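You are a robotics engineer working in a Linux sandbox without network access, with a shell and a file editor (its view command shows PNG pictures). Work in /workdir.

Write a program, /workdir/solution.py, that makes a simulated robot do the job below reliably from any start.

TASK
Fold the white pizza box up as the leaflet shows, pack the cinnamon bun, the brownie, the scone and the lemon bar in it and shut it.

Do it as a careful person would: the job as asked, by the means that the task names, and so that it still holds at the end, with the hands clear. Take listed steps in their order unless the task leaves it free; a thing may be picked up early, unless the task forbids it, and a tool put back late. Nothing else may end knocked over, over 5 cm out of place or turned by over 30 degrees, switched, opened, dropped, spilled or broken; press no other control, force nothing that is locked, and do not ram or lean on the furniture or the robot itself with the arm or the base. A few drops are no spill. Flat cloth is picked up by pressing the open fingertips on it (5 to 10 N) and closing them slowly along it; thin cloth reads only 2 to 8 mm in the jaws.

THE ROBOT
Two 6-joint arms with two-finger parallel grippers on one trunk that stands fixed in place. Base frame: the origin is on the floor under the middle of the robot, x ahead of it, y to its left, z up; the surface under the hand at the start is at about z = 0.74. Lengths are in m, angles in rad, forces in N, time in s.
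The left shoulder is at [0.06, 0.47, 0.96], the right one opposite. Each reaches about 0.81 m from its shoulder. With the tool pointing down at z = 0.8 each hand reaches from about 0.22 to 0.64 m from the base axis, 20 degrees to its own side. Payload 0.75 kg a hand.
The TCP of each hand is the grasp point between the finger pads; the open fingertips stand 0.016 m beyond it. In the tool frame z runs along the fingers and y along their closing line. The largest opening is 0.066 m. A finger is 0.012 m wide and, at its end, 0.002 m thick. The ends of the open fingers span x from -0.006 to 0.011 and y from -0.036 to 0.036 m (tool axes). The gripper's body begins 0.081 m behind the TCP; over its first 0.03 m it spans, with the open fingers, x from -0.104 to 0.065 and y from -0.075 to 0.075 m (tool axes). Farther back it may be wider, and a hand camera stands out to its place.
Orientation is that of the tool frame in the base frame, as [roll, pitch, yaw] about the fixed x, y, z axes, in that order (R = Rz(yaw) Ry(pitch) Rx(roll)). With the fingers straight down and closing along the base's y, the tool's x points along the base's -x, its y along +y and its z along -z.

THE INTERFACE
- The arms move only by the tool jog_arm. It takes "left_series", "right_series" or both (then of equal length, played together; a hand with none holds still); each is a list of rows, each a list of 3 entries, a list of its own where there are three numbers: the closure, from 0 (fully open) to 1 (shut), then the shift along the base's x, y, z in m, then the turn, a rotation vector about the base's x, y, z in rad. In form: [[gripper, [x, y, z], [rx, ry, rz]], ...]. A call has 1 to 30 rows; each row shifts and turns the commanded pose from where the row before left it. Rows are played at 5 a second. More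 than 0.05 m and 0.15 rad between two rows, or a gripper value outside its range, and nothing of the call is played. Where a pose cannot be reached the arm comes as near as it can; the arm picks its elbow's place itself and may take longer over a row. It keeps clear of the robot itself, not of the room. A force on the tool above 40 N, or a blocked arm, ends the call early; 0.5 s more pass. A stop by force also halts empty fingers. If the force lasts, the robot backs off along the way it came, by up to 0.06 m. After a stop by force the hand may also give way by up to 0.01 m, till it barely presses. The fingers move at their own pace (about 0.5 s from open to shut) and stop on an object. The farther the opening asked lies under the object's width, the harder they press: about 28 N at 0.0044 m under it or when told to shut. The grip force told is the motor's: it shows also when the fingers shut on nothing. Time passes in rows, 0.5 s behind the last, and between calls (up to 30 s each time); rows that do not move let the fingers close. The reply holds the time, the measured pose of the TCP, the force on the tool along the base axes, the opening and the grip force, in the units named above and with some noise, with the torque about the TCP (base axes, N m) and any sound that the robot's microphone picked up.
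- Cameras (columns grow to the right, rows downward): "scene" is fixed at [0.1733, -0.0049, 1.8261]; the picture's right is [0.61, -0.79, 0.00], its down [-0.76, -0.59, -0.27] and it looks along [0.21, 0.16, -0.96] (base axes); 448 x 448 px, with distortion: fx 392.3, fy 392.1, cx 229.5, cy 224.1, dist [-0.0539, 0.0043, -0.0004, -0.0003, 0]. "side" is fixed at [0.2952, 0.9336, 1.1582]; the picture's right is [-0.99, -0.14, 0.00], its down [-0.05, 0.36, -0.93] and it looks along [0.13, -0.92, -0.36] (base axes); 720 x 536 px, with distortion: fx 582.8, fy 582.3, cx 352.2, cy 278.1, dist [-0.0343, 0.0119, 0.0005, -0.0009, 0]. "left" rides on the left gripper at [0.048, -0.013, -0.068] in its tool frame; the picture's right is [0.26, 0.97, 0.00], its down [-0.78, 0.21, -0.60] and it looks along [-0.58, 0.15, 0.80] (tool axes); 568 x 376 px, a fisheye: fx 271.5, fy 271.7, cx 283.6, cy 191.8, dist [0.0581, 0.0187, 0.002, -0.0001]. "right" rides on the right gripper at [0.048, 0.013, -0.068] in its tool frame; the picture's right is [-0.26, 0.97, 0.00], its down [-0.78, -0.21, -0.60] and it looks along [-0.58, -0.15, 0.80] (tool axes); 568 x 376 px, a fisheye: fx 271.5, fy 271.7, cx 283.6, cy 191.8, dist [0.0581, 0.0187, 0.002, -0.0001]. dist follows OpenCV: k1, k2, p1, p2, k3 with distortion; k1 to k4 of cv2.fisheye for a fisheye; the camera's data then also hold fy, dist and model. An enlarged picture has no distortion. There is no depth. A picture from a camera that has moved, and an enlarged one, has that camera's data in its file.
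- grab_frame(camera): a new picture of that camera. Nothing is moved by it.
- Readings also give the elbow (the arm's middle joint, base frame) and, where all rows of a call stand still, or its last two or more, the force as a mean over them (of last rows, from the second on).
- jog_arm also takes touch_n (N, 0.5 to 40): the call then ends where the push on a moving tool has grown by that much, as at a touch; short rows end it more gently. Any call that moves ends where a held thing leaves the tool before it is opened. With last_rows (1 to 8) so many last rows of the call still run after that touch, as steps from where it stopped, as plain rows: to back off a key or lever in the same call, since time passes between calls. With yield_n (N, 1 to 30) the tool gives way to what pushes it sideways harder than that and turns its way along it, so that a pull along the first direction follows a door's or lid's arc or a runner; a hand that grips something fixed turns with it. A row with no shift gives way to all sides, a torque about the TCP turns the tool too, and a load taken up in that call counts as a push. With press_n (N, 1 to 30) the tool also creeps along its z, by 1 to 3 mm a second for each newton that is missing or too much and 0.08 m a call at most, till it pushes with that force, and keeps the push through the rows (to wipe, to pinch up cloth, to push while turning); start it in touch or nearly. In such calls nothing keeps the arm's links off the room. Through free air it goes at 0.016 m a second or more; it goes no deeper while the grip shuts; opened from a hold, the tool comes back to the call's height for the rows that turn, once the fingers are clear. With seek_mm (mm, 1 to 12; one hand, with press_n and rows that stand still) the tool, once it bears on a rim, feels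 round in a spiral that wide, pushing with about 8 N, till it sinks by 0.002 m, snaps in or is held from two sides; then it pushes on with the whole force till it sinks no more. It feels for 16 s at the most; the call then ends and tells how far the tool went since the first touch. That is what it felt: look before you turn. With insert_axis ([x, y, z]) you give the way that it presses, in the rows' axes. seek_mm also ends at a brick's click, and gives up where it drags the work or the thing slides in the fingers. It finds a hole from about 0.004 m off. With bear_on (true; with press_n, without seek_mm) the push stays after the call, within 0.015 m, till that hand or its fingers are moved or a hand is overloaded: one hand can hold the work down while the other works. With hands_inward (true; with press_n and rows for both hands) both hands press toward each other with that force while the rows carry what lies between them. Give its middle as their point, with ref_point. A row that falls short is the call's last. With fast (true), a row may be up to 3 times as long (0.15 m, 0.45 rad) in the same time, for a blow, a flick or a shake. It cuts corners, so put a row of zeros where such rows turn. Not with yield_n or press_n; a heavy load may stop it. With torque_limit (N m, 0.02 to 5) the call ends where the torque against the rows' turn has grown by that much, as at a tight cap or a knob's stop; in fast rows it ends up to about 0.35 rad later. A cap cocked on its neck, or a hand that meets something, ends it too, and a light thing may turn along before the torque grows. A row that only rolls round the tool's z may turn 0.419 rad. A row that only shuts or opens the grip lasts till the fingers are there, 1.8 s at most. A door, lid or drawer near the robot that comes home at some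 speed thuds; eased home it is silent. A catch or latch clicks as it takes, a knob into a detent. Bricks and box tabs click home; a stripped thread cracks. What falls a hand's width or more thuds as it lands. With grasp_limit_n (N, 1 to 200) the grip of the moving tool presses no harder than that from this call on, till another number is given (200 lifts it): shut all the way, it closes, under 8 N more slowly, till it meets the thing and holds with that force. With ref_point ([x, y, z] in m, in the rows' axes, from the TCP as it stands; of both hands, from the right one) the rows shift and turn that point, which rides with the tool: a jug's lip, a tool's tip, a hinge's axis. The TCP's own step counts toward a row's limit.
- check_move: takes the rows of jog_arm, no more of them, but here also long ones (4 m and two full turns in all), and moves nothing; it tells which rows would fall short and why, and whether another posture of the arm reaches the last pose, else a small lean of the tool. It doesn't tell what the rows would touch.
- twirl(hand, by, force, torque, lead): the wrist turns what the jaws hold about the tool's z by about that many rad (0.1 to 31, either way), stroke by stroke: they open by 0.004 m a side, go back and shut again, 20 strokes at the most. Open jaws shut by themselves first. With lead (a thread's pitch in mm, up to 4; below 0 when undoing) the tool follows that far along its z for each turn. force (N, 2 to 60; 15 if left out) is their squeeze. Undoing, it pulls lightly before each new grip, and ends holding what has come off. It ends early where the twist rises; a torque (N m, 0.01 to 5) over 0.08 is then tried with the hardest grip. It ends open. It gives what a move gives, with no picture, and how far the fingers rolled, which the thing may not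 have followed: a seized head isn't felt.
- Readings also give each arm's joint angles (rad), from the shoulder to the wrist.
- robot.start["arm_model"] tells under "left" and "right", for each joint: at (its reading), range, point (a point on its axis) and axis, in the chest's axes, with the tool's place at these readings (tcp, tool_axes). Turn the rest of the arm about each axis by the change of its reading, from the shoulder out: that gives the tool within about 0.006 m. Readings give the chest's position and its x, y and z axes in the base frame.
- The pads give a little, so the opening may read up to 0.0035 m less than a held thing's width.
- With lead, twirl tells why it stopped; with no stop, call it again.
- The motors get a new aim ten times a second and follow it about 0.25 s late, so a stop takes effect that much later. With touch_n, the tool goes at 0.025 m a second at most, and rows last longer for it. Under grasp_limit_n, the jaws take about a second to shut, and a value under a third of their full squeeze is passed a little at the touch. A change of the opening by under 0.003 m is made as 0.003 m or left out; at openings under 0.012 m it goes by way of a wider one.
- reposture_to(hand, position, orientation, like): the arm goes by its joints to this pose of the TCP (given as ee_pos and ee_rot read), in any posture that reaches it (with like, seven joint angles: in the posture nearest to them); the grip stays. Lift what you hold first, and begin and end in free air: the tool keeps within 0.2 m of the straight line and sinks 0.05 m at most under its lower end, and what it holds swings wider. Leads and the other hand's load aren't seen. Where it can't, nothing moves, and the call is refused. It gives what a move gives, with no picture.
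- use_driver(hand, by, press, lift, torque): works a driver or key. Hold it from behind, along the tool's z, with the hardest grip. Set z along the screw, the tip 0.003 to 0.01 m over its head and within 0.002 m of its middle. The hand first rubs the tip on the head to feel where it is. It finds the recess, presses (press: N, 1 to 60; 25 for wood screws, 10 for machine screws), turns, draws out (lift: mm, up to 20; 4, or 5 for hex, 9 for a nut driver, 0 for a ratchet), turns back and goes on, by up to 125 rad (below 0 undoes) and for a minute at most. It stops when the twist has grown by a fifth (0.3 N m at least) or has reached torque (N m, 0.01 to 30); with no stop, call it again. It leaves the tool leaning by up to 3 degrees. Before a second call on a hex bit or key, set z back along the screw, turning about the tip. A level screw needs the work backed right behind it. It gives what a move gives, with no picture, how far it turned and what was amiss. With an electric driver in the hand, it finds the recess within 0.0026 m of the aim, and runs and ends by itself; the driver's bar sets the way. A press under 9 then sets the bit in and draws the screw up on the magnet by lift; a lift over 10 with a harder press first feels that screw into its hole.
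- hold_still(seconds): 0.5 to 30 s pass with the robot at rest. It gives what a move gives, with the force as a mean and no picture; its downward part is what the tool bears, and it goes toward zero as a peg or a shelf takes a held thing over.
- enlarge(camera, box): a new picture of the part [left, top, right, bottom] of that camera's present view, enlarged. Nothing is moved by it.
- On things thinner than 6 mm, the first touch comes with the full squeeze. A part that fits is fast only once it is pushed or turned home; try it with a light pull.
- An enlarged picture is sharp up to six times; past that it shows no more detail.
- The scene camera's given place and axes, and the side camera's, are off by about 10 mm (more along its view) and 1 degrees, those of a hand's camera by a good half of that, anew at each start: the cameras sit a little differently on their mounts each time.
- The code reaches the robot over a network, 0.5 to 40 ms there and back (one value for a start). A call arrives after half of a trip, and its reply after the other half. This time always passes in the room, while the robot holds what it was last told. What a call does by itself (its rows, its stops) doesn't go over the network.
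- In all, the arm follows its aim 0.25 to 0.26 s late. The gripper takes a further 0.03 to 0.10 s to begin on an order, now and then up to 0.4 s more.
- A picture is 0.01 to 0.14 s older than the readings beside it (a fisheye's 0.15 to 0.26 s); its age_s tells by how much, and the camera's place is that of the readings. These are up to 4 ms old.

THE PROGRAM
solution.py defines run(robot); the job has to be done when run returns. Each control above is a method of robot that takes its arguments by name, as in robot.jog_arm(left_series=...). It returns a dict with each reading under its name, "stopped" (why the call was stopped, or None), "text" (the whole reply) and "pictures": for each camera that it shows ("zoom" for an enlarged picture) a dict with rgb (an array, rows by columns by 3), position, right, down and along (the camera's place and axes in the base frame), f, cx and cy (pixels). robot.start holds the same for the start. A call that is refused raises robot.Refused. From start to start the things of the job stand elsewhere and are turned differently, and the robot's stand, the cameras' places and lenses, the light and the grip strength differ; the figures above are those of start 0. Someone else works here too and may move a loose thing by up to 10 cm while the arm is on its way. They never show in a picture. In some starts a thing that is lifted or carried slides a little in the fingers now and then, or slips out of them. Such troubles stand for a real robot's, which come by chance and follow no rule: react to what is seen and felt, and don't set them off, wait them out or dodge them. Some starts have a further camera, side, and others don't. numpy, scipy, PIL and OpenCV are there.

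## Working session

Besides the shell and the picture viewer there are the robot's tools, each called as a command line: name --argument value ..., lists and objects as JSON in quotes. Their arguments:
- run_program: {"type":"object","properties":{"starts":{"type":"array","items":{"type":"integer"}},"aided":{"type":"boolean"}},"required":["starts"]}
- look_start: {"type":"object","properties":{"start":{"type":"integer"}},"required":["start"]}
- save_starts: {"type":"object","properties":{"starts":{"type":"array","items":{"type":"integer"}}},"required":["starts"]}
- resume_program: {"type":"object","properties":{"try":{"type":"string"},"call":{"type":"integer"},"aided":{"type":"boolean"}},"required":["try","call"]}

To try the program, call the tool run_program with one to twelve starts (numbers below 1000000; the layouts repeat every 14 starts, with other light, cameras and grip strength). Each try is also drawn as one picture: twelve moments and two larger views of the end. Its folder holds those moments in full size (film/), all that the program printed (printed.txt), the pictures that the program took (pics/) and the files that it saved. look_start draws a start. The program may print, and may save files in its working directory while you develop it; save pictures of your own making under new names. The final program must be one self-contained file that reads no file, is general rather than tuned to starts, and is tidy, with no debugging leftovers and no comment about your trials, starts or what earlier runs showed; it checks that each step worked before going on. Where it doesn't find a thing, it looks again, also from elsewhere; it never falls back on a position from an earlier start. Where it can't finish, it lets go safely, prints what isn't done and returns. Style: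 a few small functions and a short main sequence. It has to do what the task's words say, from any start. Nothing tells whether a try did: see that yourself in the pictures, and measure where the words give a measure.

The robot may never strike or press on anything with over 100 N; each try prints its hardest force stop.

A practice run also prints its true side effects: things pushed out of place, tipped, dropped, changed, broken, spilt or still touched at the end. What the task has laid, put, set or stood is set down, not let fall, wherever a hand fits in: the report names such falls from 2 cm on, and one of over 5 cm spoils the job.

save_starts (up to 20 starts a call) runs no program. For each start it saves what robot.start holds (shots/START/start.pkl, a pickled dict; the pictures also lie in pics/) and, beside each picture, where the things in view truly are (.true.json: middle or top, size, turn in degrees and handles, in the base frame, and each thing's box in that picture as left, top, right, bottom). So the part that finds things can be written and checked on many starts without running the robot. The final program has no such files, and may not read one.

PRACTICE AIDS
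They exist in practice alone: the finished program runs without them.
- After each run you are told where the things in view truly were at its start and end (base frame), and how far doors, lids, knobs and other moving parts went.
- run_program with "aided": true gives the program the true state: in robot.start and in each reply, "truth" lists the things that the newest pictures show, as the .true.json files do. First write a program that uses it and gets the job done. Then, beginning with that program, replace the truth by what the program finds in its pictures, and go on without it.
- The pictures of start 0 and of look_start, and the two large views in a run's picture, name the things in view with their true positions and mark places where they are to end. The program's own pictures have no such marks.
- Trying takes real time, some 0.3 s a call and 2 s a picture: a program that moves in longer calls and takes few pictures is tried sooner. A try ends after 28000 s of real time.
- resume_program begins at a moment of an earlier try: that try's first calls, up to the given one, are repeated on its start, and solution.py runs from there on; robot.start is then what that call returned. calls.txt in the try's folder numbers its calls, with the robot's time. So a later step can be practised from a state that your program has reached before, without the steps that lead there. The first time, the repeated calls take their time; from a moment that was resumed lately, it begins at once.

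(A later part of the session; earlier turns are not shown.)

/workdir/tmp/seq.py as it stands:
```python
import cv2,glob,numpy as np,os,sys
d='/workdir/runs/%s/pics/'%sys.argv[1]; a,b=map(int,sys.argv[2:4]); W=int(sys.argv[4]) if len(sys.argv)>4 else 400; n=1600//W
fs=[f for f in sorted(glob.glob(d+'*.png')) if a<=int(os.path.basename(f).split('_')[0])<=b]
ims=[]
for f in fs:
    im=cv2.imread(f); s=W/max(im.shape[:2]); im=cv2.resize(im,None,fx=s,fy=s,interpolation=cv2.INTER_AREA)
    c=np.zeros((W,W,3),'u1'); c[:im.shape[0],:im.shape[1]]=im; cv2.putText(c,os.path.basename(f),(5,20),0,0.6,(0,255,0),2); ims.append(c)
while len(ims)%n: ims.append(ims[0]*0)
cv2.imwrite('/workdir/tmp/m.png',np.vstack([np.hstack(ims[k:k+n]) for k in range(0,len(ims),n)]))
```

```bash
cd /workdir; cat src/f_steps.py
```

```text
# ---------------------------------------------------------------- moving the box

@dataclass
class Place:
    """The box's pose that suits the arms best, the bounds within which they still reach, the limit of the left arm's
    stretch, a point of the box that needs the table under it, and the outline that box and hands need free."""
    best: tuple
    low: tuple
    high: tuple
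    stretch: float
    foot: tuple
    outline: list

    def drawback(self, bot, poses):
        def least(image, points):
            across, along = np.reshape(points, (-1, 2)).T
            spots = np.stack([x + across * cos(yaw) - along * sin(yaw), y + across * sin(yaw) + along * cos(yaw)], -1)
            return sample(image, (spots - plan.corner[:2]) / plan.step).min(1)

        plan, room, footing = bot.map
        x, y, yaw = poses.T[..., None]
        starts, runs, _ = edges_of(np.array(self.outline, float))
        excess = np.c_[np.maximum(self.low - poses, poses - self.high) * (1, 1, 3),
                       x - y - 4 * np.minimum(yaw, 0) - self.stretch,
                       -least(room, starts + np.linspace(0, 1, 12)[:, None, None] * runs) / 2,
                       -least(footing, self.foot) / 2]
        return np.sum(((poses - self.best) / (15, 35, 8)) ** 2, 1) + np.sum((np.maximum(excess, 0) / 3) ** 2, 1)

    def goal(self, bot):
        poses = np.mgrid[tuple(map(slice, self.low, np.add(self.high, 1), (4, 4, 1.0)))].reshape(3, -1).T
        return poses[self.drawback(bot, poses).argmin()]

    def holds_box(self, bot):
        goal = self.goal(bot)
        now, best = self.drawback(bot, np.array([bot.box.pose, goal]))
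        return now < best + 3 or norm((bot.box.pose - goal) * (1, 1, 2)) < 6


FLAT_LID = [(120, -268), (62, -345), (-120, -345)]
FLAT_PLACE = Place((404, -132, 0), (400, -144, -4), (428, -80, 6), 556, (0, 45),
                   [(-150, 140), (-78, 196), (78, 196), (130, 140), (148, -20), *FLAT_LID])
OPEN_PLACE = replace(FLAT_PLACE, low=(372, -144, -8))
FRONT_PLACE = Place((400, -75, 0), (376, -103, -6), (416, -35, 2), 482, (0, 105),
                    [(-130, 150), (-60, 222), (20, 222), (78, 196), (125, 135), *FLAT_LID])
LID_PLACE = Place((397, -70, -5), (369, -102, -13), (409, -30, 0), 530, (0, 80),
                  [(-90, 110), (90, 110), (150, -275), (95, -450), (-70, -450)])
WING_PLACE = replace(LID_PLACE, best=(405, -70, -2), low=(393, -86, -8), high=(417, -30, 2),
                     outline=[(-90, 110), (90, 110), (150, -230), *FLAT_LID])
PACKING_PLACE = Place((390, 20, 0), (366, -36, -8), (410, 40, 6), 430, (-25, 40),
                      [(-88, 100), (88, 100), (100, -300), (-100, -300)])
SHUTTING_PLACE = replace(PACKING_PLACE, low=(366, -100, -12), stretch=520, foot=(-25, 90))


def boxes_towards(box, goal, stretches=5):
    return [box.altered(box.pose + share * (goal - box.pose)) for share in np.linspace(0, 1, stretches + 1)]


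def on_floor(box, height=CARD, force=(0, 0, 0)):
    """The right fingertips on the middle of the tray's floor."""
    return aim(box, (0, -16, height), leaning(0, 15), 46, force=force)


def against_friction(start, end):
    """The way between two aims, with the pull added that sliding along it takes."""
    travel = end.point - start.point
    pull = 5 * travel / max(norm(travel), 6)
    return [replace(goal, force=goal.force + pull) for goal in (start, end)] + [end]


def feel(bot, **presses):
    """Press down, and correct the arms' height by where the fingertips come to rest."""
    for _ in range(5):
        bot.go(60, **presses)
        errors = [bot.arms[hand].lag()[2] for hand in presses]
        for hand, error in zip(presses, errors):
            bot.arms[hand].errors[8] -= error
        if np.abs(errors).max() < 1:
            return


def slide(bot, goal):
    """Press on the card and push it over the table, a stretch at a time. Only two hands can turn it."""
    def presses(box, height, force=0):
        def press(along, tilt, newtons):
            return aim(box, (0, 50, height) + twist @ Y * along, twist @ leaning(0, tilt), 46, force=-newtons * Z)

        firmer = np.interp(norm((box.world(150 * Y) - bot.left.shoulder)[:2]), (440, 560), (0.8, 1.3))
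        return {'right': press(-66, 15, force), **({'left': press(100, -lean, firmer * force)} if lean else {})}

    twist = yawed(max(0, -15 - bot.box.pose[2]))
    for lean in (25, 31, 37, 0):
        most = 25 if lean else 0
        end = np.r_[goal[:2], np.clip(goal[2], *(bot.box.pose[2] + [-most, most]))]
        boxes = boxes_towards(bot.box, end, 1 + int(norm((end - bot.box.pose) * (1, 1, 3)) / 35))
        if not lean or bot.left.reaches(*[presses(box, CARD)['left'] for box in boxes]):
            break
    bot.swing(**presses(bot.box, 90))
    if bot.look() > 8:
        return
    bot.go(**presses(bot.box, 15))
    for box in boxes[1:]:
        starts, ends = presses(bot.box, CARD, 10), presses(box, CARD, 10)
        feel(bot, **starts)
        bot.box = box
        bot.go(60, **{hand: against_friction(starts[hand], ends[hand]) for hand in ends})
    bot.rise(*ends, height=90)
    bot.look(slack=30)


def slide_to(bot, place, times=3):
    """A slide falls a little short, so each further one aims beyond the goal by what is still missing."""
    beyond, most = np.zeros(3), np.array([10, 10, 5])
    for _ in range(times):
        if not place.holds_box(bot):
            goal = place.goal(bot)
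            slide(bot, goal + beyond)
            beyond = np.clip(beyond + goal - bot.box.pose, -most, most)


def poke(arm, point, force=0, along=None):
    """The shut fingers at a point, leaning towards their shoulder; or the open ones, abreast, to push along a line."""
    lean = np.interp(norm((point - arm.shoulder)[:2]), (520, 720), (15, 37))
    if along is None:
        return Aim(point + Z, yawed(bearing(point - arm.shoulder) - 90) @ leaning(0, lean, Y), force=-force * Z)
    return Aim(point + 2 * Z, yawed(bearing(along) - 90) @ leaning(0, lean, -X), FULL_OPENING, force=-force * Z)


def board_pushing(bot, shift, gap):
    """The fingertips' way along the table that pushes the board by the middle of an edge."""
    along = unit(shift)
    edge = bot.board.world([0, 0, 0]) - along * BOARD_HALF / np.abs(along @ bot.board.axes()).max()
    return np.linspace(edge - gap * along, edge + shift, 2 + int((gap + norm(shift)) / 20))


def push_board(bot, arm, way, along=None):
    """Skim over the table in short stretches, and step back before each to feel its height again."""
    def at(point, height, force=0):
        return {arm.name: poke(arm, point + height * Z, force, along)}

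    bot.swing(**at(way[0], 90))
    bot.go(**at(way[0], 15))
    for start, end in zip(way, way[2:]):
        bot.go(60, **at(start, 4))
        feel(bot, **at(start, 0, 8))
        bot.go(40, **at(start, 0))
        bot.go(40, **at(end, 0))
        if arm.lag()[2] > 5:
            raise Failed('the fingers have slipped onto the board')
    bot.go(60, **at(way[-2], 10))
    bot.rise(arm.name)


def make_room(bot):
    """If the board lies where the box's front has to be folded, push it away from the blank for the time being."""
    def in_the_way():
        return np.abs(bot.board.local(Frame(FRONT_PLACE.low).world([120, 135, 0]))[:2]).max() < 45

    if in_the_way():
        sides = np.r_[bot.board.axes().T[:2], -bot.board.axes().T[:2]]
        away = sides[np.argmax(sides[:, :2] @ (bot.board.pose - bot.box.pose)[:2])]
        bot.board_home = bot.board_home or bot.board
        push_board(bot, bot.right, board_pushing(bot, 130 * away, 55), away)
        survey(bot)
    return not in_the_way()


# ---------------------------------------------------------------- the tray

def about_hinge(angle, radius, inward=0, onward=0):
    """How far out and up a point on a raised panel lies, and a force towards its hinge and onward round it."""
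    return ((radius * cos(angle) + CARD / 2 * sin(angle), radius * sin(angle)),
            (-inward * cos(angle) - onward * sin(angle), onward * cos(angle) - inward * sin(angle)))


def beside(box, side, opening, at, axes, force=(0, 0)):
    """The outer fingertip so far out from a side wall's hinge and so far up."""
    point = side * (76.6 + at[0]), -10 - 10 * side, at[1]
    return aim(box, point, axes, opening, side, (side * force[0], 0, force[1]))


def holding_floor(box, side, height, force=(0, 0, 0)):
    """The left fingertips on the floor, clear of the side wall that is being folded."""
    point = (22, 45, height) if side == NEAR else (-17, 30, height)
    return aim(box, point, leaning(0, -40), 47 - 3 * side, force=force)


def start_near_side(bot):
    """Push a finger pad against the flat wall's edge and lift it by friction, till a crease stays."""
    def tip(at, force=(0, 0)):
        return beside(bot.box, NEAR, FULL_OPENING, at, leaning(7, 0), force)

    def hold(height, force=(0, 0, 0)):
        return holding_floor(bot.box, NEAR, height, force)

    bot.swing(left=hold(80), right=tip((60, 80)))
    for _ in range(3):
        bot.confirm()
        bot.go(70, left=[hold(CARD + 3), hold(CARD, -19 * Z)], right=[tip((57, 12)), tip((57, 6))])
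        bot.go(70, right=tip((56, 0), (0, -1)))
        for down in (2, 0, -2):
            bot.go(30, left=hold(CARD, (-5, 0, -19)), right=tip((51, 0), (-12, -down)))
            if bot.right.lag()[0] > -4:
                break
        lifting = [tip(*about_hinge(angle, 50, 12, 5)) for angle in (6, 14, 22, 28, 36)]
        bot.go(25, right=[tip((51, 0), (-12, 0)), *lifting])
        slipped = norm(bot.right.lag()) > 14
        bot.go(60, left=hold(CARD, -19 * Z), right=[tip(at) for at in ((46, 28), (62, 26))])
        if not slipped:
            return


def start_far_side(bot):
    """Hold the flat wall down and tilt the blank up by the near wall, till a crease stays."""
    def hold(height, force=(0, 0, 0)):
        return bot.aim((106, -15, height), leaning(0, 12, Y), 40, force=force)

    def wall(tilt, opening, height=26, lift=0):
        rotation = turn(np.radians(tilt) * Y)
        point = 76.6 * X + rotation @ [-153.2 - height * cos(bot.angle('near side')), 46, height]
        return bot.aim(point, rotation @ leaning(0, -46), opening, force=lift * Z)

    bot.swing(left=wall(0, 40, 80), right=hold(80))
    bot.confirm()
    bot.go(120, left=wall(0, 40), right=[hold(10), hold(CARD, -14 * Z)])
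    bot.go(grip=12, left=[wall(0, 0)] * 3)
    bot.go(70, carrying=True, left=[wall(tilt, 0, lift=2) for tilt in (8, 16, 24, 34)])
    bot.wait(4)
    bot.go(70, left=[wall(24, 0), wall(15, 0)])
    bot.rise('right')
    bot.go(60, left=[wall(8, 0), wall(1, 0)] + [wall(1, 36)] * 2 + [wall(0, 36, 80)])
    bot.swing(left=holding_floor(bot.box, FAR, 80), right=beside(bot.box, FAR, 50, (62, 80), leaning(-7, 12)))


def fold_side(bot, side):
    """The left hand holds the floor. A right fingertip gets under the side wall and lays it well over."""
    name = named('side', side)

    def tip(opening, at, force=(0, 0)):
        return beside(bot.box, side, opening, at, leaning(5, 10) if side == NEAR else leaning(-7, 12), force)

    def hold(height, force=(0, 0, 0)):
        return holding_floor(bot.box, side, height, force)

    slide_to(bot, FLAT_PLACE if side == NEAR else OPEN_PLACE)
    if bot.angle(name) > 30:
        bot.swing(left=hold(80), right=tip(50, (62, 80)))
    else:
        (start_near_side if side == NEAR else start_far_side)(bot)
        bot.box.angle[name] = 13
    bot.look()
    bot.go(80, left=[hold(CARD + 3), hold(CARD, -19 * Z)], right=[tip(50, (62, 12)), tip(50, (60, 2))])
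    under = [tip(50, (48, 2), (-7, 0)), tip(50, (42, 12), (-8, 1)), tip(45, (34, 22), (-8, 1)),
             tip(40, (23, 30), (-8, 1))]
    over = ((75, 35), (90, 30), (105, 30), (120, 30), (135, 25), (155 + 3 * side, 20))
    bot.go(40, left=hold(CARD, (3 * side, 0, -19)),
           right=under + [tip(opening, *about_hinge(angle, 38, 0, 6)) for angle, opening in over])
    bot.wait(7)
    back = ((130, 38, 25), (110, 38, 25), (90, 40, 45), (75, 42, 50))
    bot.go(80, left=hold(CARD, -15 * Z),
           right=[tip(opening, *about_hinge(angle, radius)) for angle, radius, opening in back] + [tip(50, (12, 70))])
    bot.rise(*HANDS)
    bot.step_aside(*HANDS)
    ears = {named('ear', side, end): (-45, 5) for end in (FRONT, BACK)}
    bot.look({name: (0, 110), **ears}, 30, **{name: 88})
    return bot.angle(name) > 72


def at_ear(box, side, end, lean, inward, along, height, opening, finger, force=(0, 0)):
    """A fingertip so far inward of a side wall and so far beyond its end."""
    point = side * (76.6 - inward), end * (78.2 + along), height
    return aim(box, point, leaning(*lean), opening, finger * side, (-side * force[0], end * force[1], 0))


def fold_ear(bot, side, end):
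    """One hand holds the floor. The other pushes the ear in and then pinches it towards its side wall."""
    def hold(height, force=(0, 0, 0)):
        if end == FRONT:
            return on_floor(bot.box, height, force)
        return bot.aim((0, 40, height), leaning(0, -40), 55, force=force)

    def go(speed, lean, *way):
        bot.go(speed, **{hand: [at_ear(bot.box, side, end, lean, *at) for at in way]})

    name, wall = named('ear', side, end), named('side', side)
    hand, holder = HANDS if end == FRONT else HANDS[::-1]
    outside, clear = ((-3 * side, -28), (0, -28)) if end == FRONT else ((-3 * side, 8), (0, 5))
    pushing, pinching = ((0, -30), (0, -30)) if end == FRONT else (outside, clear)
    slide_to(bot, FRONT_PLACE if end == FRONT else OPEN_PLACE)
    bot.swing(**{holder: hold(80), hand: at_ear(bot.box, side, end, outside, -37, 45, 80, 55, 1)})
    bot.confirm()
    bot.go(**{holder: [hold(12), hold(CARD, -18 * Z)]})
    if bot.angle(name) < 45:
        go(80, outside, (-37, 45, 20, 55, 1), (-24, 45, 9, 40, 1))
        go(40, pushing, *[(46 * sin(angle) - 2, 46 * cos(angle) + 7 * sin(angle), 9, 25, 1,
                           (3 * cos(angle), -3 * sin(angle))) for angle in range(0, 101, 20)])
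        bot.wait(4)
        go(100, clear, (46, 25, 12, 25, 1), (40, 40, 68, 25, 1))
    go(100, clear, (38, 58, 68, 64, -1), (38, 50, 16, 64, -1))
    go(50, pinching, (40, 20, 16, 64, -1), (40, 0, 16, 64, -1, (0, -3)), (38, -18, 16, 58, -1, (0, -3)),
       (33, -30, 16, 45, -1, (0, -2)), (22, -36, 16, 23, -1))
    bot.wait(6)
    go(80, pinching, (38, -20, 16, 60, -1), (40, 10, 20, 62, -1), (40, 20, 68, 62, -1))
    bot.rise(*HANDS)
    bot.step_aside(*HANDS)
    bot.look({name: (-45, 120), wall: (60, 110)}, **{name: 88})
    return bot.angle(name) > 80


def start_front(bot):
    """Hold the flat front down and tilt the tray up by the near wall, till a crease stays."""
    def hold(height, force=(0, 0, 0)):
        return bot.aim((0, 112, height), leaning(0, -32), 50, force=force)

    def wall(tilt, opening, height=26, lift=0):
        point = (-76.6 - height * cos(bot.angle('near side')), 81.6 - 106 * cos(tilt) + height * sin(tilt),
                 106 * sin(tilt) + height * cos(tilt))
        return bot.aim(point, leaning(6, 12 - tilt / 3), opening, force=lift * Z)

    bot.swing(left=hold(80), right=wall(0, 40, 80))
    bot.confirm()
    bot.go(150, left=[hold(10), hold(CARD, -14 * Z)], right=wall(0, 40))
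    bot.go(grip=12, right=[wall(0, 0)] * 2)
    bot.go(60, carrying=True, right=[wall(tilt, 0, lift=2) for tilt in (8, 16, 24, 34)])
    bot.wait(4)
    bot.go(60, right=[wall(24, 0), wall(15, 0)])
    bot.rise('left')
    bot.go(60, right=[wall(8, 0), wall(1, 0), wall(1, 30), wall(0, 30, 75)])
    bot.look({'front': (0, 30)}, front=13)


def raise_front(bot):
    """The right hand holds the floor. A left fingertip gets under the front and stands it up."""
    def tip(at, force=(0, 0), opening=55):
        return bot.aim((-20, 81.6 + at[0], at[1]), leaning(0, -25, Y), opening, 1, (0, *force))

    slide_to(bot, FRONT_PLACE)
    if bot.angle('front') < 8:
        start_front(bot)
    bot.swing(left=tip((124, 80)), right=on_floor(bot.box, 75))
    bot.confirm()
    bot.go(150, left=[tip((124, 10)), tip((118, 3))], right=[on_floor(bot.box, 10), on_floor(bot.box, CARD, -18 * Z)])
    up = ((15, 92), (30, 92), (45, 90), (60, 86), (75, 78), (92, 68))
    bot.go(50, left=[tip((94, 4), (-2, 0))] + [tip(*about_hinge(angle, radius, 0, 3)) for angle, radius in up])
    bot.wait(5)
    back = ((70, 85), (50, 100), (42, 125))
    bot.go(80, left=[tip(*about_hinge(angle, radius)) for angle, radius in back] + [tip((118, 130), opening=20)])
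    bot.rise('right', height=75)
    bot.look({'front': (0, 80)}, front=49)
    return bot.angle('front') > 35


def over_front(box, y, z, lean, opening, force=(0, 0)):
    """The inner one of the left fingertips, which stand astride the front wall."""
    return aim(box, (-20, y, z), leaning(8, -lean, Y), opening, -1, (0, *force))


def roll_over(bot):
    """With the right hand on the floor, roll the wall's top and the inner wall over the ears."""
    def tip(*how):
        return over_front(bot.box, *how)

    bot.swing(left=tip(175, 120, 27, 50), right=on_floor(bot.box, 75))
    bot.look({'front': (20, 95), 'rim': (0, 100), 'inner': (0, 100)})
    bot.go(150, right=[on_floor(bot.box, 75), on_floor(bot.box, 10), on_floor(bot.box, CARD, -18 * Z)])
    bot.go(left=[tip(175, 120, 27, 50), tip(165, 62, 27, 50)])
    bot.go(50, left=[tip(150, 62, 27, 50), tip(120, 80, 27, 50, (-1, 0)), tip(84, 92, 27, 50, (-2, 0)),
                     tip(62, 88, 25, 55, (-2, -2)), tip(46, 78, 24, 58, (-1, -4)), tip(36, 66, 22, 60, (0, -5))])
    bot.wait(5)
    for step in (tip(54, 77, 25, 50, (1, -3)), tip(54, 60, 25, 44, (0, -5)), tip(53, 45, 15, 37, (1, -7))):
        bot.go(30, left=step)
        bot.wait(1)
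    away = ((-18, 25, 27), (-30, 62, 30), (-90, 100, 20))
    bot.go(80, right=[on_floor(bot.box)] + [bot.aim((0, y, z), leaning(0, lean), 46) for y, z, lean in away])
    bot.go(30, left=tip(58, 34, 8, 28, (1, -6)))
    bot.follow(front=88, rim=90, inner=55)


def lock_front(bot):
    """Squeeze the two walls together and push the tabs home. Tells how thick the wall has become."""
    def tip(*how):
        return over_front(bot.box, *how)

    for lean in (-7, -10, -13):
        bot.go(30, left=tip(59, 12, lean, 28, (0, -3)))
        bot.go(30, grip=200, left=[tip(66, 10, lean, 10), tip(74, 10, lean, 0)])
        bot.wait(2)
        if bot.left.opening < 11:
            break
    bot.go(30, grip=9, left=[tip(78, 10, 0, 0)] * 2)
    bot.wait(2)
    bot.go(15, left=tip(78, 8, 0, 0, (0, -15)))
    bot.wait(2)
    thickness = bot.left.opening
    bot.go(60, left=[tip(78, 12, 0, 0)] + [tip(55, 12, 0, 46)] * 4 + [tip(55, 80, 5, 46)])
    return thickness


def roll_front(bot):
    roll_over(bot)
    thickness = lock_front(bot)
    bot.step_aside(*HANDS)
    walls = 'near side', 'far side'
    bot.look(dict.fromkeys(walls, (75, 100)), front=89, rim=80, inner=99, **dict.fromkeys(walls, 89))
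    return 6 < thickness < 11


# ---------------------------------------------------------------- the lid

def on_front(box, opening=0, height=18, force=(0, 0, 0)):
    """The left fingertips on both faces of the finished front wall."""
    return aim(box, (-10, 78.5, height), leaning(12, 0, Y), opening, force=force)


def hold_front(bot):
    if bot.left.aim.opening > 0:
        bot.swing(left=on_front(bot.box, 36, 80))
        bot.confirm()
        bot.go(150, left=on_front(bot.box, 36))
        bot.go(grip=200, left=[on_front(bot.box)] * 3)
        if not 6 < bot.left.opening < 12:
            raise Failed('the front wall is not in the fingers')


def tipping(bot, *angles):
    """The left hand's way that tips the tray over its front edge through these angles."""
    way = [on_front(bot.box.altered(tip=angle), force=-6 * Z) for angle in angles]
    bot.box.tip = angles[-1]
    return way


def drag_to(bot, place):
    """Move the box by its front wall."""
    hold_front(bot)
    if not place.holds_box(bot):
        goal = place.goal(bot)
        bot.go(left=tipping(bot, 0) + [on_front(box, 0, 19) for box in boxes_towards(bot.box, goal)])
        bot.box = bot.box.altered(goal)
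        bot.go(left=tipping(bot, 0))
        bot.look()


def leave_at(bot, place):
    """Bring the box to the place, if it is not there, and take the left hand off it."""
    if bot.left.aim.opening == 0 or not place.holds_box(bot):
        drag_to(bot, place)
        bot.go(left=[on_front(bot.box, 30), on_front(bot.box, 30, 80)])
        bot.step_aside('left')
        bot.look({'back': (0, 70)})


def astride(box, panel, point, along, opening, flip=1):
    """Fingertips on both faces of a panel at this point of the blank, pointing along the blank."""
    rotation, shift = box.frames()[panel]
    axes = box.axes() @ rotation @ tool_axes([*along, 0], flip * Z)
    return Aim(box.world(rotation @ [*point, CARD / 2] + shift), axes, opening)


def raise_back(bot):
    """Tip the tray to lift the lid off the table, get under the lid and swing it upright."""
    def tip(angle, radius=205, lean=45):
        return aim(bot.box.altered(tip=0), (0, -81.6 - radius * cos(angle), radius * sin(angle)), leaning(0, lean, Y))

    drag_to(bot, LID_PLACE)
    bot.go(left=tipping(bot, 8, 16))
    bot.swing(right=tip(28, 300, 25))
    bot.go(grip=200, right=[tip(20, 290, 25), tip(6, 275), tip(6, 225), tip(7)])
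    bot.go(left=tipping(bot, 8, 0), right=[tip(14), tip(20)])
    bot.go(120, right=[tip(angle, lean=45 - angle / 6) for angle in (30, 40, 55, 70, 85, 96)])
    bot.wait(6)
    back = [tip(angle, lean=45 - angle / 6) for angle in (80, 65, 50, 35, 25)]
    bot.go(120, right=back + [tip(25, 280, 25), tip(40, 320, 15)])
    bot.step_aside('right')
    bot.look({'back': (0, 70)}, back=37)
    return bot.angle('back') > 24


def slant_lid(bot, slope):
    """Hold the tray tipped so that the lid slants up at an angle at which the right hand can take its edges."""
    drag_to(bot, LID_PLACE)
    bot.go(left=tipping(bot, np.clip(slope - bot.angle('back'), 5, 25)))
    bot.look({'back': (0, 70)})


def twist_wing(bot, side):
    """Take the wing by its faces and turn it in."""
    name = named('wing', side)

    def at(angle, opening, off=0):
        point = side * (90 + off * sin(30)), -243 - off * cos(30)
        return astride(bot.box.altered(**{name: angle}), name, point, (-side * sin(30), cos(30)), opening, -1)

    slant_lid(bot, 44 if side == FAR else 55)
    bot.swing(right=at(25, 62, 65).moved(20 * Z))
    bot.go(right=[at(25, 62, 65), at(20, 62)])
    bot.go(grip=200, right=[at(20, 0)] * 3)
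    bot.go(right=[at(angle, 0) for angle in (40, 55, 70, 85, 100, 112)])
    bot.wait(4)
    bot.go(right=[at(angle, 0) for angle in (95, 80, 62)] + [at(62, 30), at(62, 30, 80)])
    bot.step_aside('right')
    bot.look({name: (0, 100), 'back': (0, 70)}, **{name: 58})
    return bot.angle(name) > 42


def twist_flap(bot):
    """Take the flap by its faces and turn it in, while the lid comes down flat on the table."""
    def at(opening, y=-296, **angles):
        return astride(bot.box.altered(**angles), 'flap', (0, y), (0, 1), opening)

    slant_lid(bot, 46)
    bot.swing(right=at(60, -385, flap=15).moved(30 * Z))
    bot.go(right=[at(60, -360, flap=15), at(60, flap=15)])
    bot.go(grip=200, right=[at(0, flap=15)] * 3)
    for tip, back, flap in ((0.6, 0.8, 40), (0.3, 0.6, 65), (0, 0.3, 85), (0, -0.03, 100)):
        bot.go(left=tipping(bot, tip * bot.box.tip), right=at(0, back=back * bot.angle('back'), flap=flap))
    bot.wait(5)
    bot.go(right=[at(0, back=0, flap=85), at(50, back=0, flap=85), at(50, back=0, flap=85).moved(70 * Z)])
    bot.step_aside('right')
    bot.look({'flap': (0, 100), 'back': (0, 20)}, back=1, flap=55)
    return bot.angle('flap') > 40


def crease_wing(bot, side):
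    """With the lid flat on the table, lay the wing over and press it, so that it stays upright."""
    name, radius = named('wing', side), 28

    def at(out, height, lean, opening, finger=0, inward=0, down=0):
        point = side * (72.2 + out), -212, height
        return bot.aim(point, leaning(side * lean, 0, -X), opening, -side * finger, (-side * inward, 0, -down))

    def held(angle, *force):
        return at(radius * cos(angle), CARD / 2 + radius * sin(angle), angle - 90, 0, 0, *force)

    def pressed(angle, lean, opening, *force):
        out, height = about_hinge(angle, radius)[0]
        return at(out, height + CARD / 2 * (1 - cos(angle)), lean, opening, 1, *force)

    drag_to(bot, WING_PLACE)
    bot.swing(right=at(12, 95, 0, 60))
    bot.confirm()
    raised = 130 * sin(bot.angle('back')) * Z
    bot.go(right=at(12, 26, 0, 60).moved(raised))
    bot.go(grip=200, right=[at(4, 28, 0, 25).moved(raised)] + [held(90).moved(raised)] * 4)
    bot.go(right=[held(90, 0, 2), held(103, 0, 4), held(116, 0, 6), held(131, 0, 8), held(131, 2, 9)])
    bot.follow(back=0, **{name: 131})
    bot.wait(3)
    bot.go(30, 0.4, right=[pressed(133, 36, 12, 2, 9), pressed(136, 24, 18, 2, 9), pressed(140, 10, 26, 2, 9)])
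    bot.follow(**{name: 138})
    bot.go(30, right=[pressed(148, 4, 30, 2, 9), pressed(157, 0, 30, 2, 9)])
    bot.wait(6)
    bot.go(60, right=[pressed(135, 0, 32), pressed(105, 0, 35), at(15, 32, 0, 45, 1), at(18, 85, 0, 45, 1)])
    bot.step_aside('right')
    bot.look({name: (30, 115), 'back': (0, 20)}, **{name: 90})
    return bot.angle(name) > 83


def behind_lid(box, sweep, along=128, off=0, push=0):
    """The shut fingers on the lid's outside. The back wall takes the sweep's first 90 degrees, the lid the rest."""
    slope = sweep + box.tip
    lean = np.interp(slope, (30, 90, 180), (55, 45, 12))
    depth = CARD / 2 + off + 25 * np.tan(np.radians(max(0, 113 - lean - slope)))
    point = box.altered(back=min(sweep, 90), lid=max(0, sweep - 90)).on('lid', [0, -132.4 - along, -depth])
    return Aim(box.world(point), box.axes() @ leaning(0, lean + box.tip, Y), force=-push * Z)


def stand_lid(bot):
    """Swing the lid up again."""
    def at(*how):
        return behind_lid(bot.box, *how)

    drag_to(bot, LID_PLACE)
    bot.swing(right=at(0, 225, -110))
    bot.go(left=tipping(bot, 6, 12), right=at(0, 220, -20))
    bot.go(right=[at(0, 205, 8), at(0, 128, 8)])
    for tip, sweep in ((8, 10), (4, 20), (0, 30)):
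        bot.go(left=tipping(bot, tip), right=at(sweep))
    bot.go(120, right=[at(sweep) for sweep in (45, 60, 75, 90, 100, 112)])
    bot.wait(3)
    bot.go(120, right=[at(sweep) for sweep in (90, 75, 60, 45)] + [at(45, 128, 35), at(45, 200, 35)])
    bot.step_aside('right')
    bot.look({'back': (0, 70)}, back=38, lid=5)
    return bot.angle('back') > 20
```

```bash
cd /workdir; cat src/g_end.py; cat src/e_bot.py
```

```text
# ---------------------------------------------------------------- packing

def packed_before(bot, pastry):
    return [bot.box.world([*other.spot, 20]) for other in PASTRIES[:PASTRIES.index(pastry)]]


def views_of(bot, areas):
    """The scene camera's view of each area (centre, half width), and then the left hand's view of the first."""
    for centre, half in areas:
        yield bot.scene_view(np.r_[centre[:2], TABLE], 2 * half + 120), centre, half
    centre, half = areas[0]
    over = np.r_[centre[:2], TABLE + 170]
    facing = yawed(bearing(over - bot.left.shoulder) + 90)
    bot.swing(left=Aim(over + 45 * facing @ Y, facing @ leaning(0, -28, Y - X), FULL_OPENING))
    view, _ = bot.hand_view('left')
    bot.step_aside('left')
    yield view, centre, half


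def locate(bot, pastry, *areas):
    """The pastry's foot and yaw, from the first view in which it shows."""
    packed = packed_before(bot, pastry)
    for view, centre, half in views_of(bot, areas):
        score, foot, _ = find_pastry(view, pastry, centre, half, BOARD, taken=packed)
        if score > pastry.sure:
            on_board = np.abs(bot.board.local(foot)[:2]).max() < BOARD_HALF
            return find_pastry(view, pastry, foot, 20, BOARD if on_board else CARD, 1, packed)[1:]
    raise Failed(f'the {pastry.name} is not to be seen')


def neighbours(bot, pastry, foot):
    """The other pastries that may stand in the fingers' way."""
    view = bot.scene_view(foot, 260)
    found = [find_pastry(view, other, foot, 70, BOARD) for other in PASTRIES[PASTRIES.index(pastry) + 1:]]
    return packed_before(bot, pastry) + [other for score, other, _ in found if score > 0.45]


def choose_hold(bot, pastry, foot, yaw):
    """The hand's axes over the pastry, its axes in the box's frame over the pastry's spot, and the width held."""
    def drawback(hold):
        twist, width = hold
        tips = foot + np.outer((-1, 1), yawed(facing + twist) @ X) * (width / 2 + 8)
        room = [np.abs(np.abs(bot.box.local(tips)[:, :2]).max(1) - 77)]
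        room += [norm((tips - other)[:, :2], axis=1) - 27 for other in others]
        return width + abs(twist) / 10 - 10 * min(np.min(room), 7)

    others = neighbours(bot, pastry, foot)
    facing = bearing(foot - bot.left.shoulder) + 90
    twists = wrap(np.array([90, 0]) + yaw - facing, 180) if pastry.period else (0, -25, 25, -50, 50)
    for twist, width in sorted(zip(twists, [pastry.width] + [pastry.length] * 4), key=drawback):
        for lean in (15, 20, 25, 30, 35):
            here, there = (yawed(angle) @ leaning(0, -lean) for angle in (facing + twist, 90 * (width > pastry.width)))
            if bot.left.reaches(Aim(foot - 6 * yawed(facing) @ Y, here), bot.aim(np.r_[pastry.spot, 0] + 6 * X, there)):
                return here, there, width
    raise Failed(f'the {pastry.name} is out of reach')


def check_grip(bot, pastry, width):
    if abs(bot.left.opening + 4 - width) > 12:
        raise Failed(f'the {pastry.name} is not in the fingers')


def take(bot, pastry, foot, axes, width):
    """Centre the fingers on the pastry by the hand's camera and close them lightly. Tells where they are."""
    def over(height):
        return Aim(foot + height * Z, axes, min(width + 18, FULL_OPENING))

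    bot.swing(left=over(80))
    bot.go(left=[over(50), over(36)])
    score, seen, _ = find_pastry(bot.hand_view('left')[0], pastry, foot, 25, foot[2] - TABLE, 1)
    onward, across, _ = (seen - foot) @ axes
    if score < 0.35 or abs(onward) > 15 or abs(across) > 12:
        raise Failed(f'the {pastry.name} is not under the hand')
    foot = foot + across * axes[:, 1]
    bot.go(left=[over(36), over(25), over(9)])
    if bot.left.lag()[2] > 9:
        raise Failed(f'the fingers do not get down beside the {pastry.name}')
    grip = Aim(foot + 9 * Z, axes)
    bot.go(grip=4, left=[grip] * 8)
    check_grip(bot, pastry, width)
    return grip


def carry(bot, pastry, grip, axes, width):
    """Take the pastry to its spot and set it down there; if that fails, set it back where it was."""
    def over(height, opening=0):
        return bot.aim((*pastry.spot, CARD + height), axes, opening)

    try:
        bot.go(150, carrying=True, left=[grip.moved(63 * Z), over(82)])
        check_grip(bot, pastry, width)
        seen_freely = bot.box
        if bot.follow() < 20:
            bot.box = seen_freely
        bot.go(100, carrying=True, left=[over(82), over(30)])
        bot.go(40, carrying=True, left=over(11))
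    except Failed:
        if bot.left.opening > width / 2:
            bot.rise('left')
            bot.go(80, left=[grip.moved(63 * Z), grip.moved(2 * Z)])
        raise
    bot.go(left=[over(11, width + 7)] * 3 + [over(82, width + 7)])


def pack(bot, pastry):
    bot.look({'back': (0, 70)})
    leave_at(bot, PACKING_PLACE)
    between = (bot.box.pose + bot.board.pose) / 2
    foot, yaw = locate(bot, pastry, (bot.board.pose, 110), (bot.box.pose, 50), (between, 330))
    axes, axes_in_box, width = choose_hold(bot, pastry, foot, yaw)
    carry(bot, pastry, take(bot, pastry, foot, axes, width), axes_in_box, width)
    bot.step_aside('left')
    bot.look()
    foot, _ = locate(bot, pastry, (bot.box.pose, 50))
    return np.abs(bot.box.local(foot)[:2] - pastry.spot).max() < 15


# ---------------------------------------------------------------- shutting

def on_lid(bot, sweep, push=0, along=75, off=0):
    return behind_lid(bot.box, sweep, along, off, push)


def on_rim(bot, y, z, lean, force=(0, 0)):
    """The left fingertips abreast, on or over the front wall."""
    return bot.aim((0, y, z), leaning(0, -lean, -X), 50, force=(0, *force))


def lower_lid(bot):
    """The left hand holds the front wall down while the right one swings the lid over, till the flap is at the wall."""
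    lid, rim = partial(on_lid, bot), partial(on_rim, bot)
    start = bot.angle('back') + 0.7 * bot.angle('lid')
    bot.swing(left=rim(75, 90, 45), right=lid(start, 0, 200, 35))
    bot.confirm()
    bot.go(grip=200, left=[rim(75, 57, 45), rim(75, 53, 45, (0, -6))], right=lid(start, 0, 128, 25))
    up = [lid(sweep, 0, 128) for sweep in np.linspace(start, max(start, 85), 4)]
    bot.go(120, right=up + [lid(95, 0, 100), lid(103, 1, 80), lid(110, 1), lid(120, 2)])
    bot.go(40, right=[lid(sweep, 2.5) for sweep in (128, 136, 144, 150)])
    bot.go(left=[rim(78, 60, 45), rim(120, 65, 40), rim(122, 88, 18)])
    bot.go(40, right=lid(157, 2.5))
    bot.follow(back=90, lid=67, flap=min(bot.angle('flap'), 60))


def tuck_flap(bot):
    """The left hand bends the flap in behind the front wall, and the right one pushes the lid down after it."""
    def edge(flap, push=0, off=0):
        _, y, z = bot.box.altered(flap=flap).on('flap', [0, -325.8, 0])
        return rim(y + 5 + off, z + np.interp(flap, (15, 50), (2, -13)), 18, (-push, 0))

    lid, rim = partial(on_lid, bot), partial(on_rim, bot)
    start = min(bot.angle('flap'), 60)
    bot.go(60, left=[edge(start, 0, 14), edge(start), edge((start + 70) / 2)])
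    bot.go(30, left=[edge(70, 1), edge(85, 3), edge(100, 4.5)], right=[lid(157, push) for push in (3, 3.5, 4)])
    bot.wait(1)
    bot.follow(flap=98)
    bot.go(25, left=rim(73, 54, 20, (-4.5, 0)), right=lid(159, 4))
    bot.wait(1)
    bot.go(15, left=rim(74, 54, 24, (-4.5, 0)), right=[lid(164, 8), lid(170, 10)])
    bot.wait(1)
    bot.go(60, left=[rim(95, 62, 26), rim(92, 100, 35)], right=lid(170, 5))
    bot.follow(lid=83, flap=85)


def press_lid(bot):
    """Press the lid's front home and take the hands off."""
    lid, rim = partial(on_lid, bot), partial(on_rim, bot)
    bot.go(60, left=[rim(60, 95, 40), rim(60, 70, 40, (0, -2)), rim(60, 53, 40, (0, -7))],
           right=[lid(170, 5), lid(170, 5), lid(177, 2)])
    bot.wait(5)
    bot.go(right=[bot.right.aim.moved(0), bot.right.aim.moved([0, -40, 80])])
    bot.wait(3)
    bot.go(left=[rim(60, 62, 40), rim(110, 120, 32)])
    bot.step_aside(*HANDS)


def shut(bot):
    leave_at(bot, SHUTTING_PLACE)
    lower_lid(bot)
    tuck_flap(bot)
    press_lid(bot)
    bot.look({'lid': (45, 100), 'back': (40, 93), 'flap': (0, 90)}, 30, back=87, lid=93)
    return bot.angle('lid') + bot.angle('back') > 168


def push_box_back(bot, distance):
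    """Push the shut box by its front wall."""
    way = ((20, 90), (20, 20), (-distance, 20), (20 - distance, 25))
    over, *along = (poke(bot.left, bot.box.world([0, 84 + y, z])) for y, z in way)
    bot.swing(left=over)
    bot.go(50, left=along)
    bot.rise('left', height=110)
    bot.step_aside('left')
    bot.box.pose = np.r_[bot.box.world(-distance * Y)[:2], bot.box.pose[2]]
    bot.look(slack=30)


def return_board(bot):
    """If the board was pushed away, push the shut box off its place and the board back."""
    def astray():
        bot.board = find_board(bot.scene_view(), (bot.board.pose + bot.board_home.pose) / 2)
        return (bot.board_home.pose - bot.board.pose) * [1, 1, 0]

    def clear_after(distance):
        corners = bot.board_home.local(bot.box.world(85 * SQUARE - distance * Y))
        return np.abs(corners[:, :2]).max(1).min() > BOARD_HALF

    if not bot.board_home or norm(astray()) < 30:
        return True
    distance = next(filter(clear_after, range(0, 200, 10)), 0)
    if distance:
        push_box_back(bot, distance)
    push_board(bot, bot.left, board_pushing(bot, astray(), 30))
    bot.step_aside('left')
    return norm(astray()) < 30


# ---------------------------------------------------------------- the job

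def withdraw(bot, arm):
    """Set the tray down, open the fingers a little, draw the hand back and take it out of the view."""
    if arm is bot.left and bot.box.tip:
        bot.go(left=tipping(bot, 0))
    loose = replace(arm.aim.moved(0), opening=max(arm.aim.opening, min(arm.opening + 14, FULL_OPENING)))
    bot.go(**{arm.name: [loose, loose, loose.moved(-60 * loose.axes[:, 2])]})
    bot.rise(arm.name, height=130)
    bot.step_aside(arm.name)


def let_go(bot):
    for arm in (bot.right, bot.left):
        for _ in range(3):
            with suppress(Failed, bot.robot.Refused):
                withdraw(bot, arm)
                break


def place_blank(bot):
    """Slide the blank to where both hands reach it best, and feel the table's height there."""
    survey(bot)
    if not make_room(bot):
        return False
    slide(bot, FLAT_PLACE.goal(bot))
    slide_to(bot, FLAT_PLACE, 6)
    return norm((bot.box.pose - FLAT_PLACE.goal(bot)) * (1, 1, 2)) < 35


JOB = [('find the blank', find_blank),
       ('slide the blank into reach', place_blank),
       ('calibrate the arms', calibrate),
       ('place the blank', place_blank),
       *[(f'fold the {named("side", side)} wall', fold_side, side) for side in (NEAR, FAR)],
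       *[(f'fold the {named("ear", side, end)}', fold_ear, side, end) for end in (BACK, FRONT) for side in (FAR, NEAR)],
       ('raise the front wall', raise_front),
       ('roll the front wall over', roll_front),
       ('raise the back wall', raise_back),
       *[(f'turn the {named("wing", side)} in', twist_wing, side) for side in (FAR, NEAR)],
       ('turn the flap in', twist_flap),
       *[(f'crease the {named("wing", side)}', crease_wing, side) for side in (FAR, NEAR)],
       ('stand the lid up', stand_lid),
       *[(f'pack the {pastry.name}', pack, pastry) for pastry in PASTRIES],
       ('shut the lid', shut),
       ('put the board back', return_board)]


def succeeds(bot, what, step, *arguments):
    """Try a step till its own check says that it has worked, five times at most."""
    for _ in range(5):
        try:
            if step(bot, *arguments):
                return True
            print(f'Could not {what} yet.')
        except (Failed, bot.robot.Refused) as trouble:
            print(f'Could not {what}: {trouble}.')
            let_go(bot)
            bot.follow()
    return False


def run(robot):
    bot = Bot(robot)
    for done, job in enumerate(JOB):
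        if not succeeds(bot, *job):
            let_go(bot)
            print('Not done:', '; '.join(what for what, *_ in JOB[done:]))
            return
    print('The box is folded, packed and shut.')
# ---------------------------------------------------------------- finding things and calibrating

SHOTS = {  # fingertips in the blank's frame, lean towards X and Y, direction of the closing line
    'left': [((60, 150, 100), 10, -15, -60), ((50, 260, 120), 15, -10, -30), ((0, 320, 140), 0, 0, 0),
             ((0, 190, 100), 0, -10, 0), ((-20, 120, 90), -10, -30, 0), ((-60, 250, 110), -10, -10, 35),
             ((-70, 140, 100), 12, 0, 90), ((-60, 130, 110), 0, -27, 90), ((-30, 110, 110), 0, -20, 140),
             ((0, 80, 100), 0, -40, 180)],
    'right': [((70, -20, 100), -7, 10, 0), ((0, 40, 110), 0, 15, 0), ((-70, -20, 100), 7, 0, 0),
              ((0, -150, 100), 0, 15, 0), ((20, -200, 110), 30, 0, -20), ((0, -150, 120), 0, 45, 0),
              ((-50, -40, 120), 0, 40, 90), ((-70, -220, 110), 0, 15, 90), ((-20, -230, 110), -25, 0, 130),
              ((0, -260, 110), 0, 0, 170)]}


class Bot(Arms):
    """The arms, the scene camera and what is known of the box and of what stands around it."""

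    def __init__(self, robot):
        super().__init__(robot)
        self.scene = View(robot.start['pictures']['scene'])
        self.box = Box([400, -50, 0])
        self.board = self.board_home = self.on_table = self.map = None

    def aim(self, *arguments, **more):
        return aim(self.box, *arguments, **more)

    def scene_view(self, centre=None, size=0):
        """A picture of the scene camera: all of it, or enlarged to about this size around a point."""
        if centre is None:
            picture = self.call('grab_frame', camera='scene')['pictures']['scene']
        else:
            limits = np.array(self.scene.rgb.shape[1::-1])
            half = np.minimum(size / 2 * self.scene.lens['f'] / norm(centre - self.scene.eye), limits / 2)
            middle = np.clip(self.scene.project(centre), half, limits - half)
            frame = np.r_[middle - half, middle + half].astype(int).tolist()
            picture = self.call('enlarge', camera='scene', box=frame)['pictures']['zoom']
        view = View(picture)
        view.eye, view.axes = self.scene.eye, self.scene.axes
        return view

    def hand_view(self, hand):
        """A picture of a hand's camera, with its corrected place, and the place that was given."""
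        self.wait(0.5)
        view, arm = View(self.call('grab_frame', camera=hand)['pictures'][hand]), self.arms[hand]
        given = arm.joints, view.eye, view.axes
        view.eye, view.axes = arm.camera(*given)
        return view, given

    def look(self, ranges={}, slack=20, **expected):
        """Measure the box anew, and the creases that have a range given. Tells how far it had moved."""
        before = self.box = self.box.altered(**expected)
        corners = before.world([before.on('flap', -329 * Y), before.on('inner', 190 * Y), 90 * Y, -90 * Y])
        middle, size = (corners.min(0) + corners.max(0)) / 2, norm(np.ptp(corners, axis=0)) / 2 + 170
        for search in (False, True):
            if search:
                self.box = search_box(self.scene_view(), before, 180, before.pose[2] + np.arange(-60, 61, 5))
            view = self.scene_view(middle + [*(self.box.pose - before.pose)[:2], 0], size + 110)
            plan = Plan(view, self.box.world([0, before.local(middle)[1], 0]), size, 1.2)
            self.box = fit_box(plan, self.box, ranges, slack)
            if plan.mismatch(self.box) < (0.33 if search else 0.25):
                return norm((self.box.pose - before.pose) * (1, 1, 2))
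        self.box = before
        raise Failed('the box does not look as it should')

    def follow(self, **expected):
        """A look in the middle of a step. Where the hands hide too much of the box, the last measure stands."""
        try:
            return self.look(**expected)
        except Failed:
            return 0

    def confirm(self):
        """A last look, with the hands about to touch the box."""
        if self.look() > 20:
            raise Failed('the box has been moved')

    def angle(self, crease):
        return self.box.angle[crease]


def find_blank(bot):
    """Clear the view, find the flat blank and correct the scene camera's height and tilt by it."""
    for hand, arm in bot.arms.items():
        bot.reposture(hand, arm.aside())
    bot.box = search_box(bot.scene_view(), Box([400, -50, 0]), 300, range(-180, 180, 5))
    middle = bot.box.world([0, -70, 0])
    view = bot.scene_view(middle, 620)
    bot.box = fit_box(Plan(view, middle, 310, 1.5), bot.box, {})
    if not view.align(bot.box, (6, 3, 2)):
        return False
    bot.scene.eye, bot.scene.axes, bot.on_table = view.eye, view.axes, bot.box.world(BORDER)
    return True


def place_camera(view, box):
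    """Correct a hand camera's place by the flat blank: roughly by its area, then by its border."""
    seen = fit_box(Plan(view, box.world([0, -70, 0]), 380, 4), box, {}, 70)
    spin = yawed(box.pose[2] - seen.pose[2])
    view.eye, view.axes = box.world([0, 0, 0]) + spin @ (view.eye - seen.world([0, 0, 0])), spin @ view.axes
    return view.align(box, (50, 25, 12, 6, 3, 2))


def fit_arms(bot, shots):
    """Fit the arms' errors, and the scene camera's place along the table, to the hand cameras' pictures."""
    spread = np.r_[25, 25, 0.02, np.tile(np.repeat([0.1, 0.1, 10, 0.02, 8, 0.015], 3), 2)]
    origin = bot.box.world([0, 0, 0])

    def misfit(scaled):
        values = scaled * spread
        bot.left.errors, bot.right.errors = values[3:].reshape(2, -1)
        spin, rows = turn(values[2] * Z), [scaled]
        for arm, given, view in shots:
            eye, axes = arm.camera(*given)
            twist = turn_vector(spin @ view.axes @ axes.T)
            shift = origin + spin @ (view.eye - origin) + [*values[:2], 0] - eye
            rows += [shift + np.cross(twist, 90 * axes[:, 2]), 100 * twist]
        return np.concatenate(rows)

    best = np.zeros(len(spread))
    for _ in range(5):
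        best = least_squares(misfit, best, loss='soft_l1', max_nfev=15).x
        residuals = norm(misfit(best)[len(spread):].reshape(-1, 6), axis=1)
        if residuals.max() < 1.5:
            break
        del shots[residuals.argmax()]
    x, y, spin = (best * spread)[:3]
    bot.scene.eye = origin + turn(spin * Z) @ (bot.scene.eye - origin) + [x, y, 0]
    bot.scene.axes = turn(spin * Z) @ bot.scene.axes
    bot.box.pose += [x, y, np.degrees(spin)]
    bot.on_table += [x, y, 0]
    if bot.board_home:
        bot.board_home.pose[:2] += x, y
    return residuals.max()


def calibrate(bot):
    """Look at the flat blank from many poses of each hand, to learn where the fingertips truly are."""
    bot.step_aside(*HANDS)
    bot.look()
    shots = []
    for hand, arm in bot.arms.items():
        for point, lean_x, lean_y, closing in SHOTS[hand]:
            goal = bot.aim(point, leaning(lean_x, lean_y, yawed(closing) @ X), FULL_OPENING)
            if arm.reaches(goal):
                bot.swing(**{hand: goal})
                view, given = bot.hand_view(hand)
                if place_camera(view, bot.box):
                    shots.append((arm, given, view))
        bot.step_aside(hand)
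        if sum(shot[0] is arm for shot in shots) < 5:
            return False
    return bot.look() < 2.5 and fit_arms(bot, shots) < 1.5


def find_pastries(bot, view):
    """The middle of the pastries. Look closely where the view seems to show one, till most of them are seen there."""
    for first in PASTRIES[2:] + PASTRIES[:2]:
        centre = find_pastry(view, first, [450, 50], 500, BOARD, 2.5)[1]
        close = bot.scene_view(centre, 440)
        found = [find_pastry(close, pastry, centre, 150, BOARD) for pastry in PASTRIES]
        feet = [foot for score, foot, _ in found if score > 0.6]
        if len(feet) >= 3:
            return np.mean(feet, 0)
    raise Failed('the pastries are not to be seen')


def distance_from(mask):
    """How far each pixel lies outside the mask; negative inside."""
    return cv2.distanceTransform(1 - mask, cv2.DIST_L2, 5) - cv2.distanceTransform(mask, cv2.DIST_L2, 5)


def survey(bot):
    """Map how far each spot is from the things on the table, and how far inside the area that they have lain on."""
    bot.step_aside(*HANDS)
    bot.look()
    plan = Plan(bot.scene_view(), [450, 0, TABLE], 700, 4)
    bot.board = find_board(plan.view, find_pastries(bot, plan.view))
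    board = bot.board.world(BOARD_HALF * SQUARE)
    bot.on_table = np.r_[bot.on_table, board]
    taken = ((plan.card > 0.3) | (plan.take(plan.view.warmth) < -0.9)) & (plan.points[..., 0] > 250)
    taken &= cv2.dilate(plan.draw(bot.box), patch(7)) == 0
    taken = cv2.morphologyEx(taken.astype('u1'), cv2.MORPH_OPEN, patch(5))
    cv2.fillConvexPoly(taken, plan.project(board).round().astype('i4'), 1)
    lain_on = plan.project(np.r_[bot.on_table, [[550, 0, TABLE]]])
    table = cv2.fillConvexPoly(np.zeros_like(taken), cv2.convexHull(lain_on.round().astype('i4')), 1)
    bot.map = plan, distance_from(taken) * plan.step, -distance_from(table) * plan.step
```

```bash
cd /workdir; ls runs/078_start167/pics/*.png | xargs -n1 basename | tr '\n' ' '; python3 tmp/seq.py 078_start167 95 230 400
```

```text
000_left.png 000_right.png 000_scene.png 000_side.png 003_scene.png 004_zoom.png 008_zoom.png 009_scene.png 010_zoom.png 012_zoom.png 028_zoom.png 033_zoom.png 037_left.png 040_left.png 044_left.png 047_left.png 051_left.png 055_left.png 059_left.png 062_left.png 066_left.png 069_left.png 077_right.png 080_right.png 084_right.png 087_right.png 091_right.png 095_right.png 098_right.png 102_right.png 105_right.png 109_zoom.png 113_zoom.png 114_scene.png 115_zoom.png 117_zoom.png 126_zoom.png 129_zoom.png 136_zoom.png 147_zoom.png 150_zoom.png 160_zoom.png 171_zoom.png 174_zoom.png 190_zoom.png 192_zoom.png 209_zoom.png 211_zoom.png 218_zoom.png 220_zoom.png 226_zoom.png 228_zoom.png 244_zoom.png 246_zoom.png 261_zoom.png 264_zoom.png 272_zoom.png 275_zoom.png 281_zoom.png 284_zoom.png 292_zoom.png 294_zoom.png 301_zoom.png 303_zoom.png 319_zoom.png 334_zoom.png 336_zoom.png 349_zoom.png 360_zoom.png 363_zoom.png 374_zoom.png 385_zoom.png 396_zoom.png 
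```

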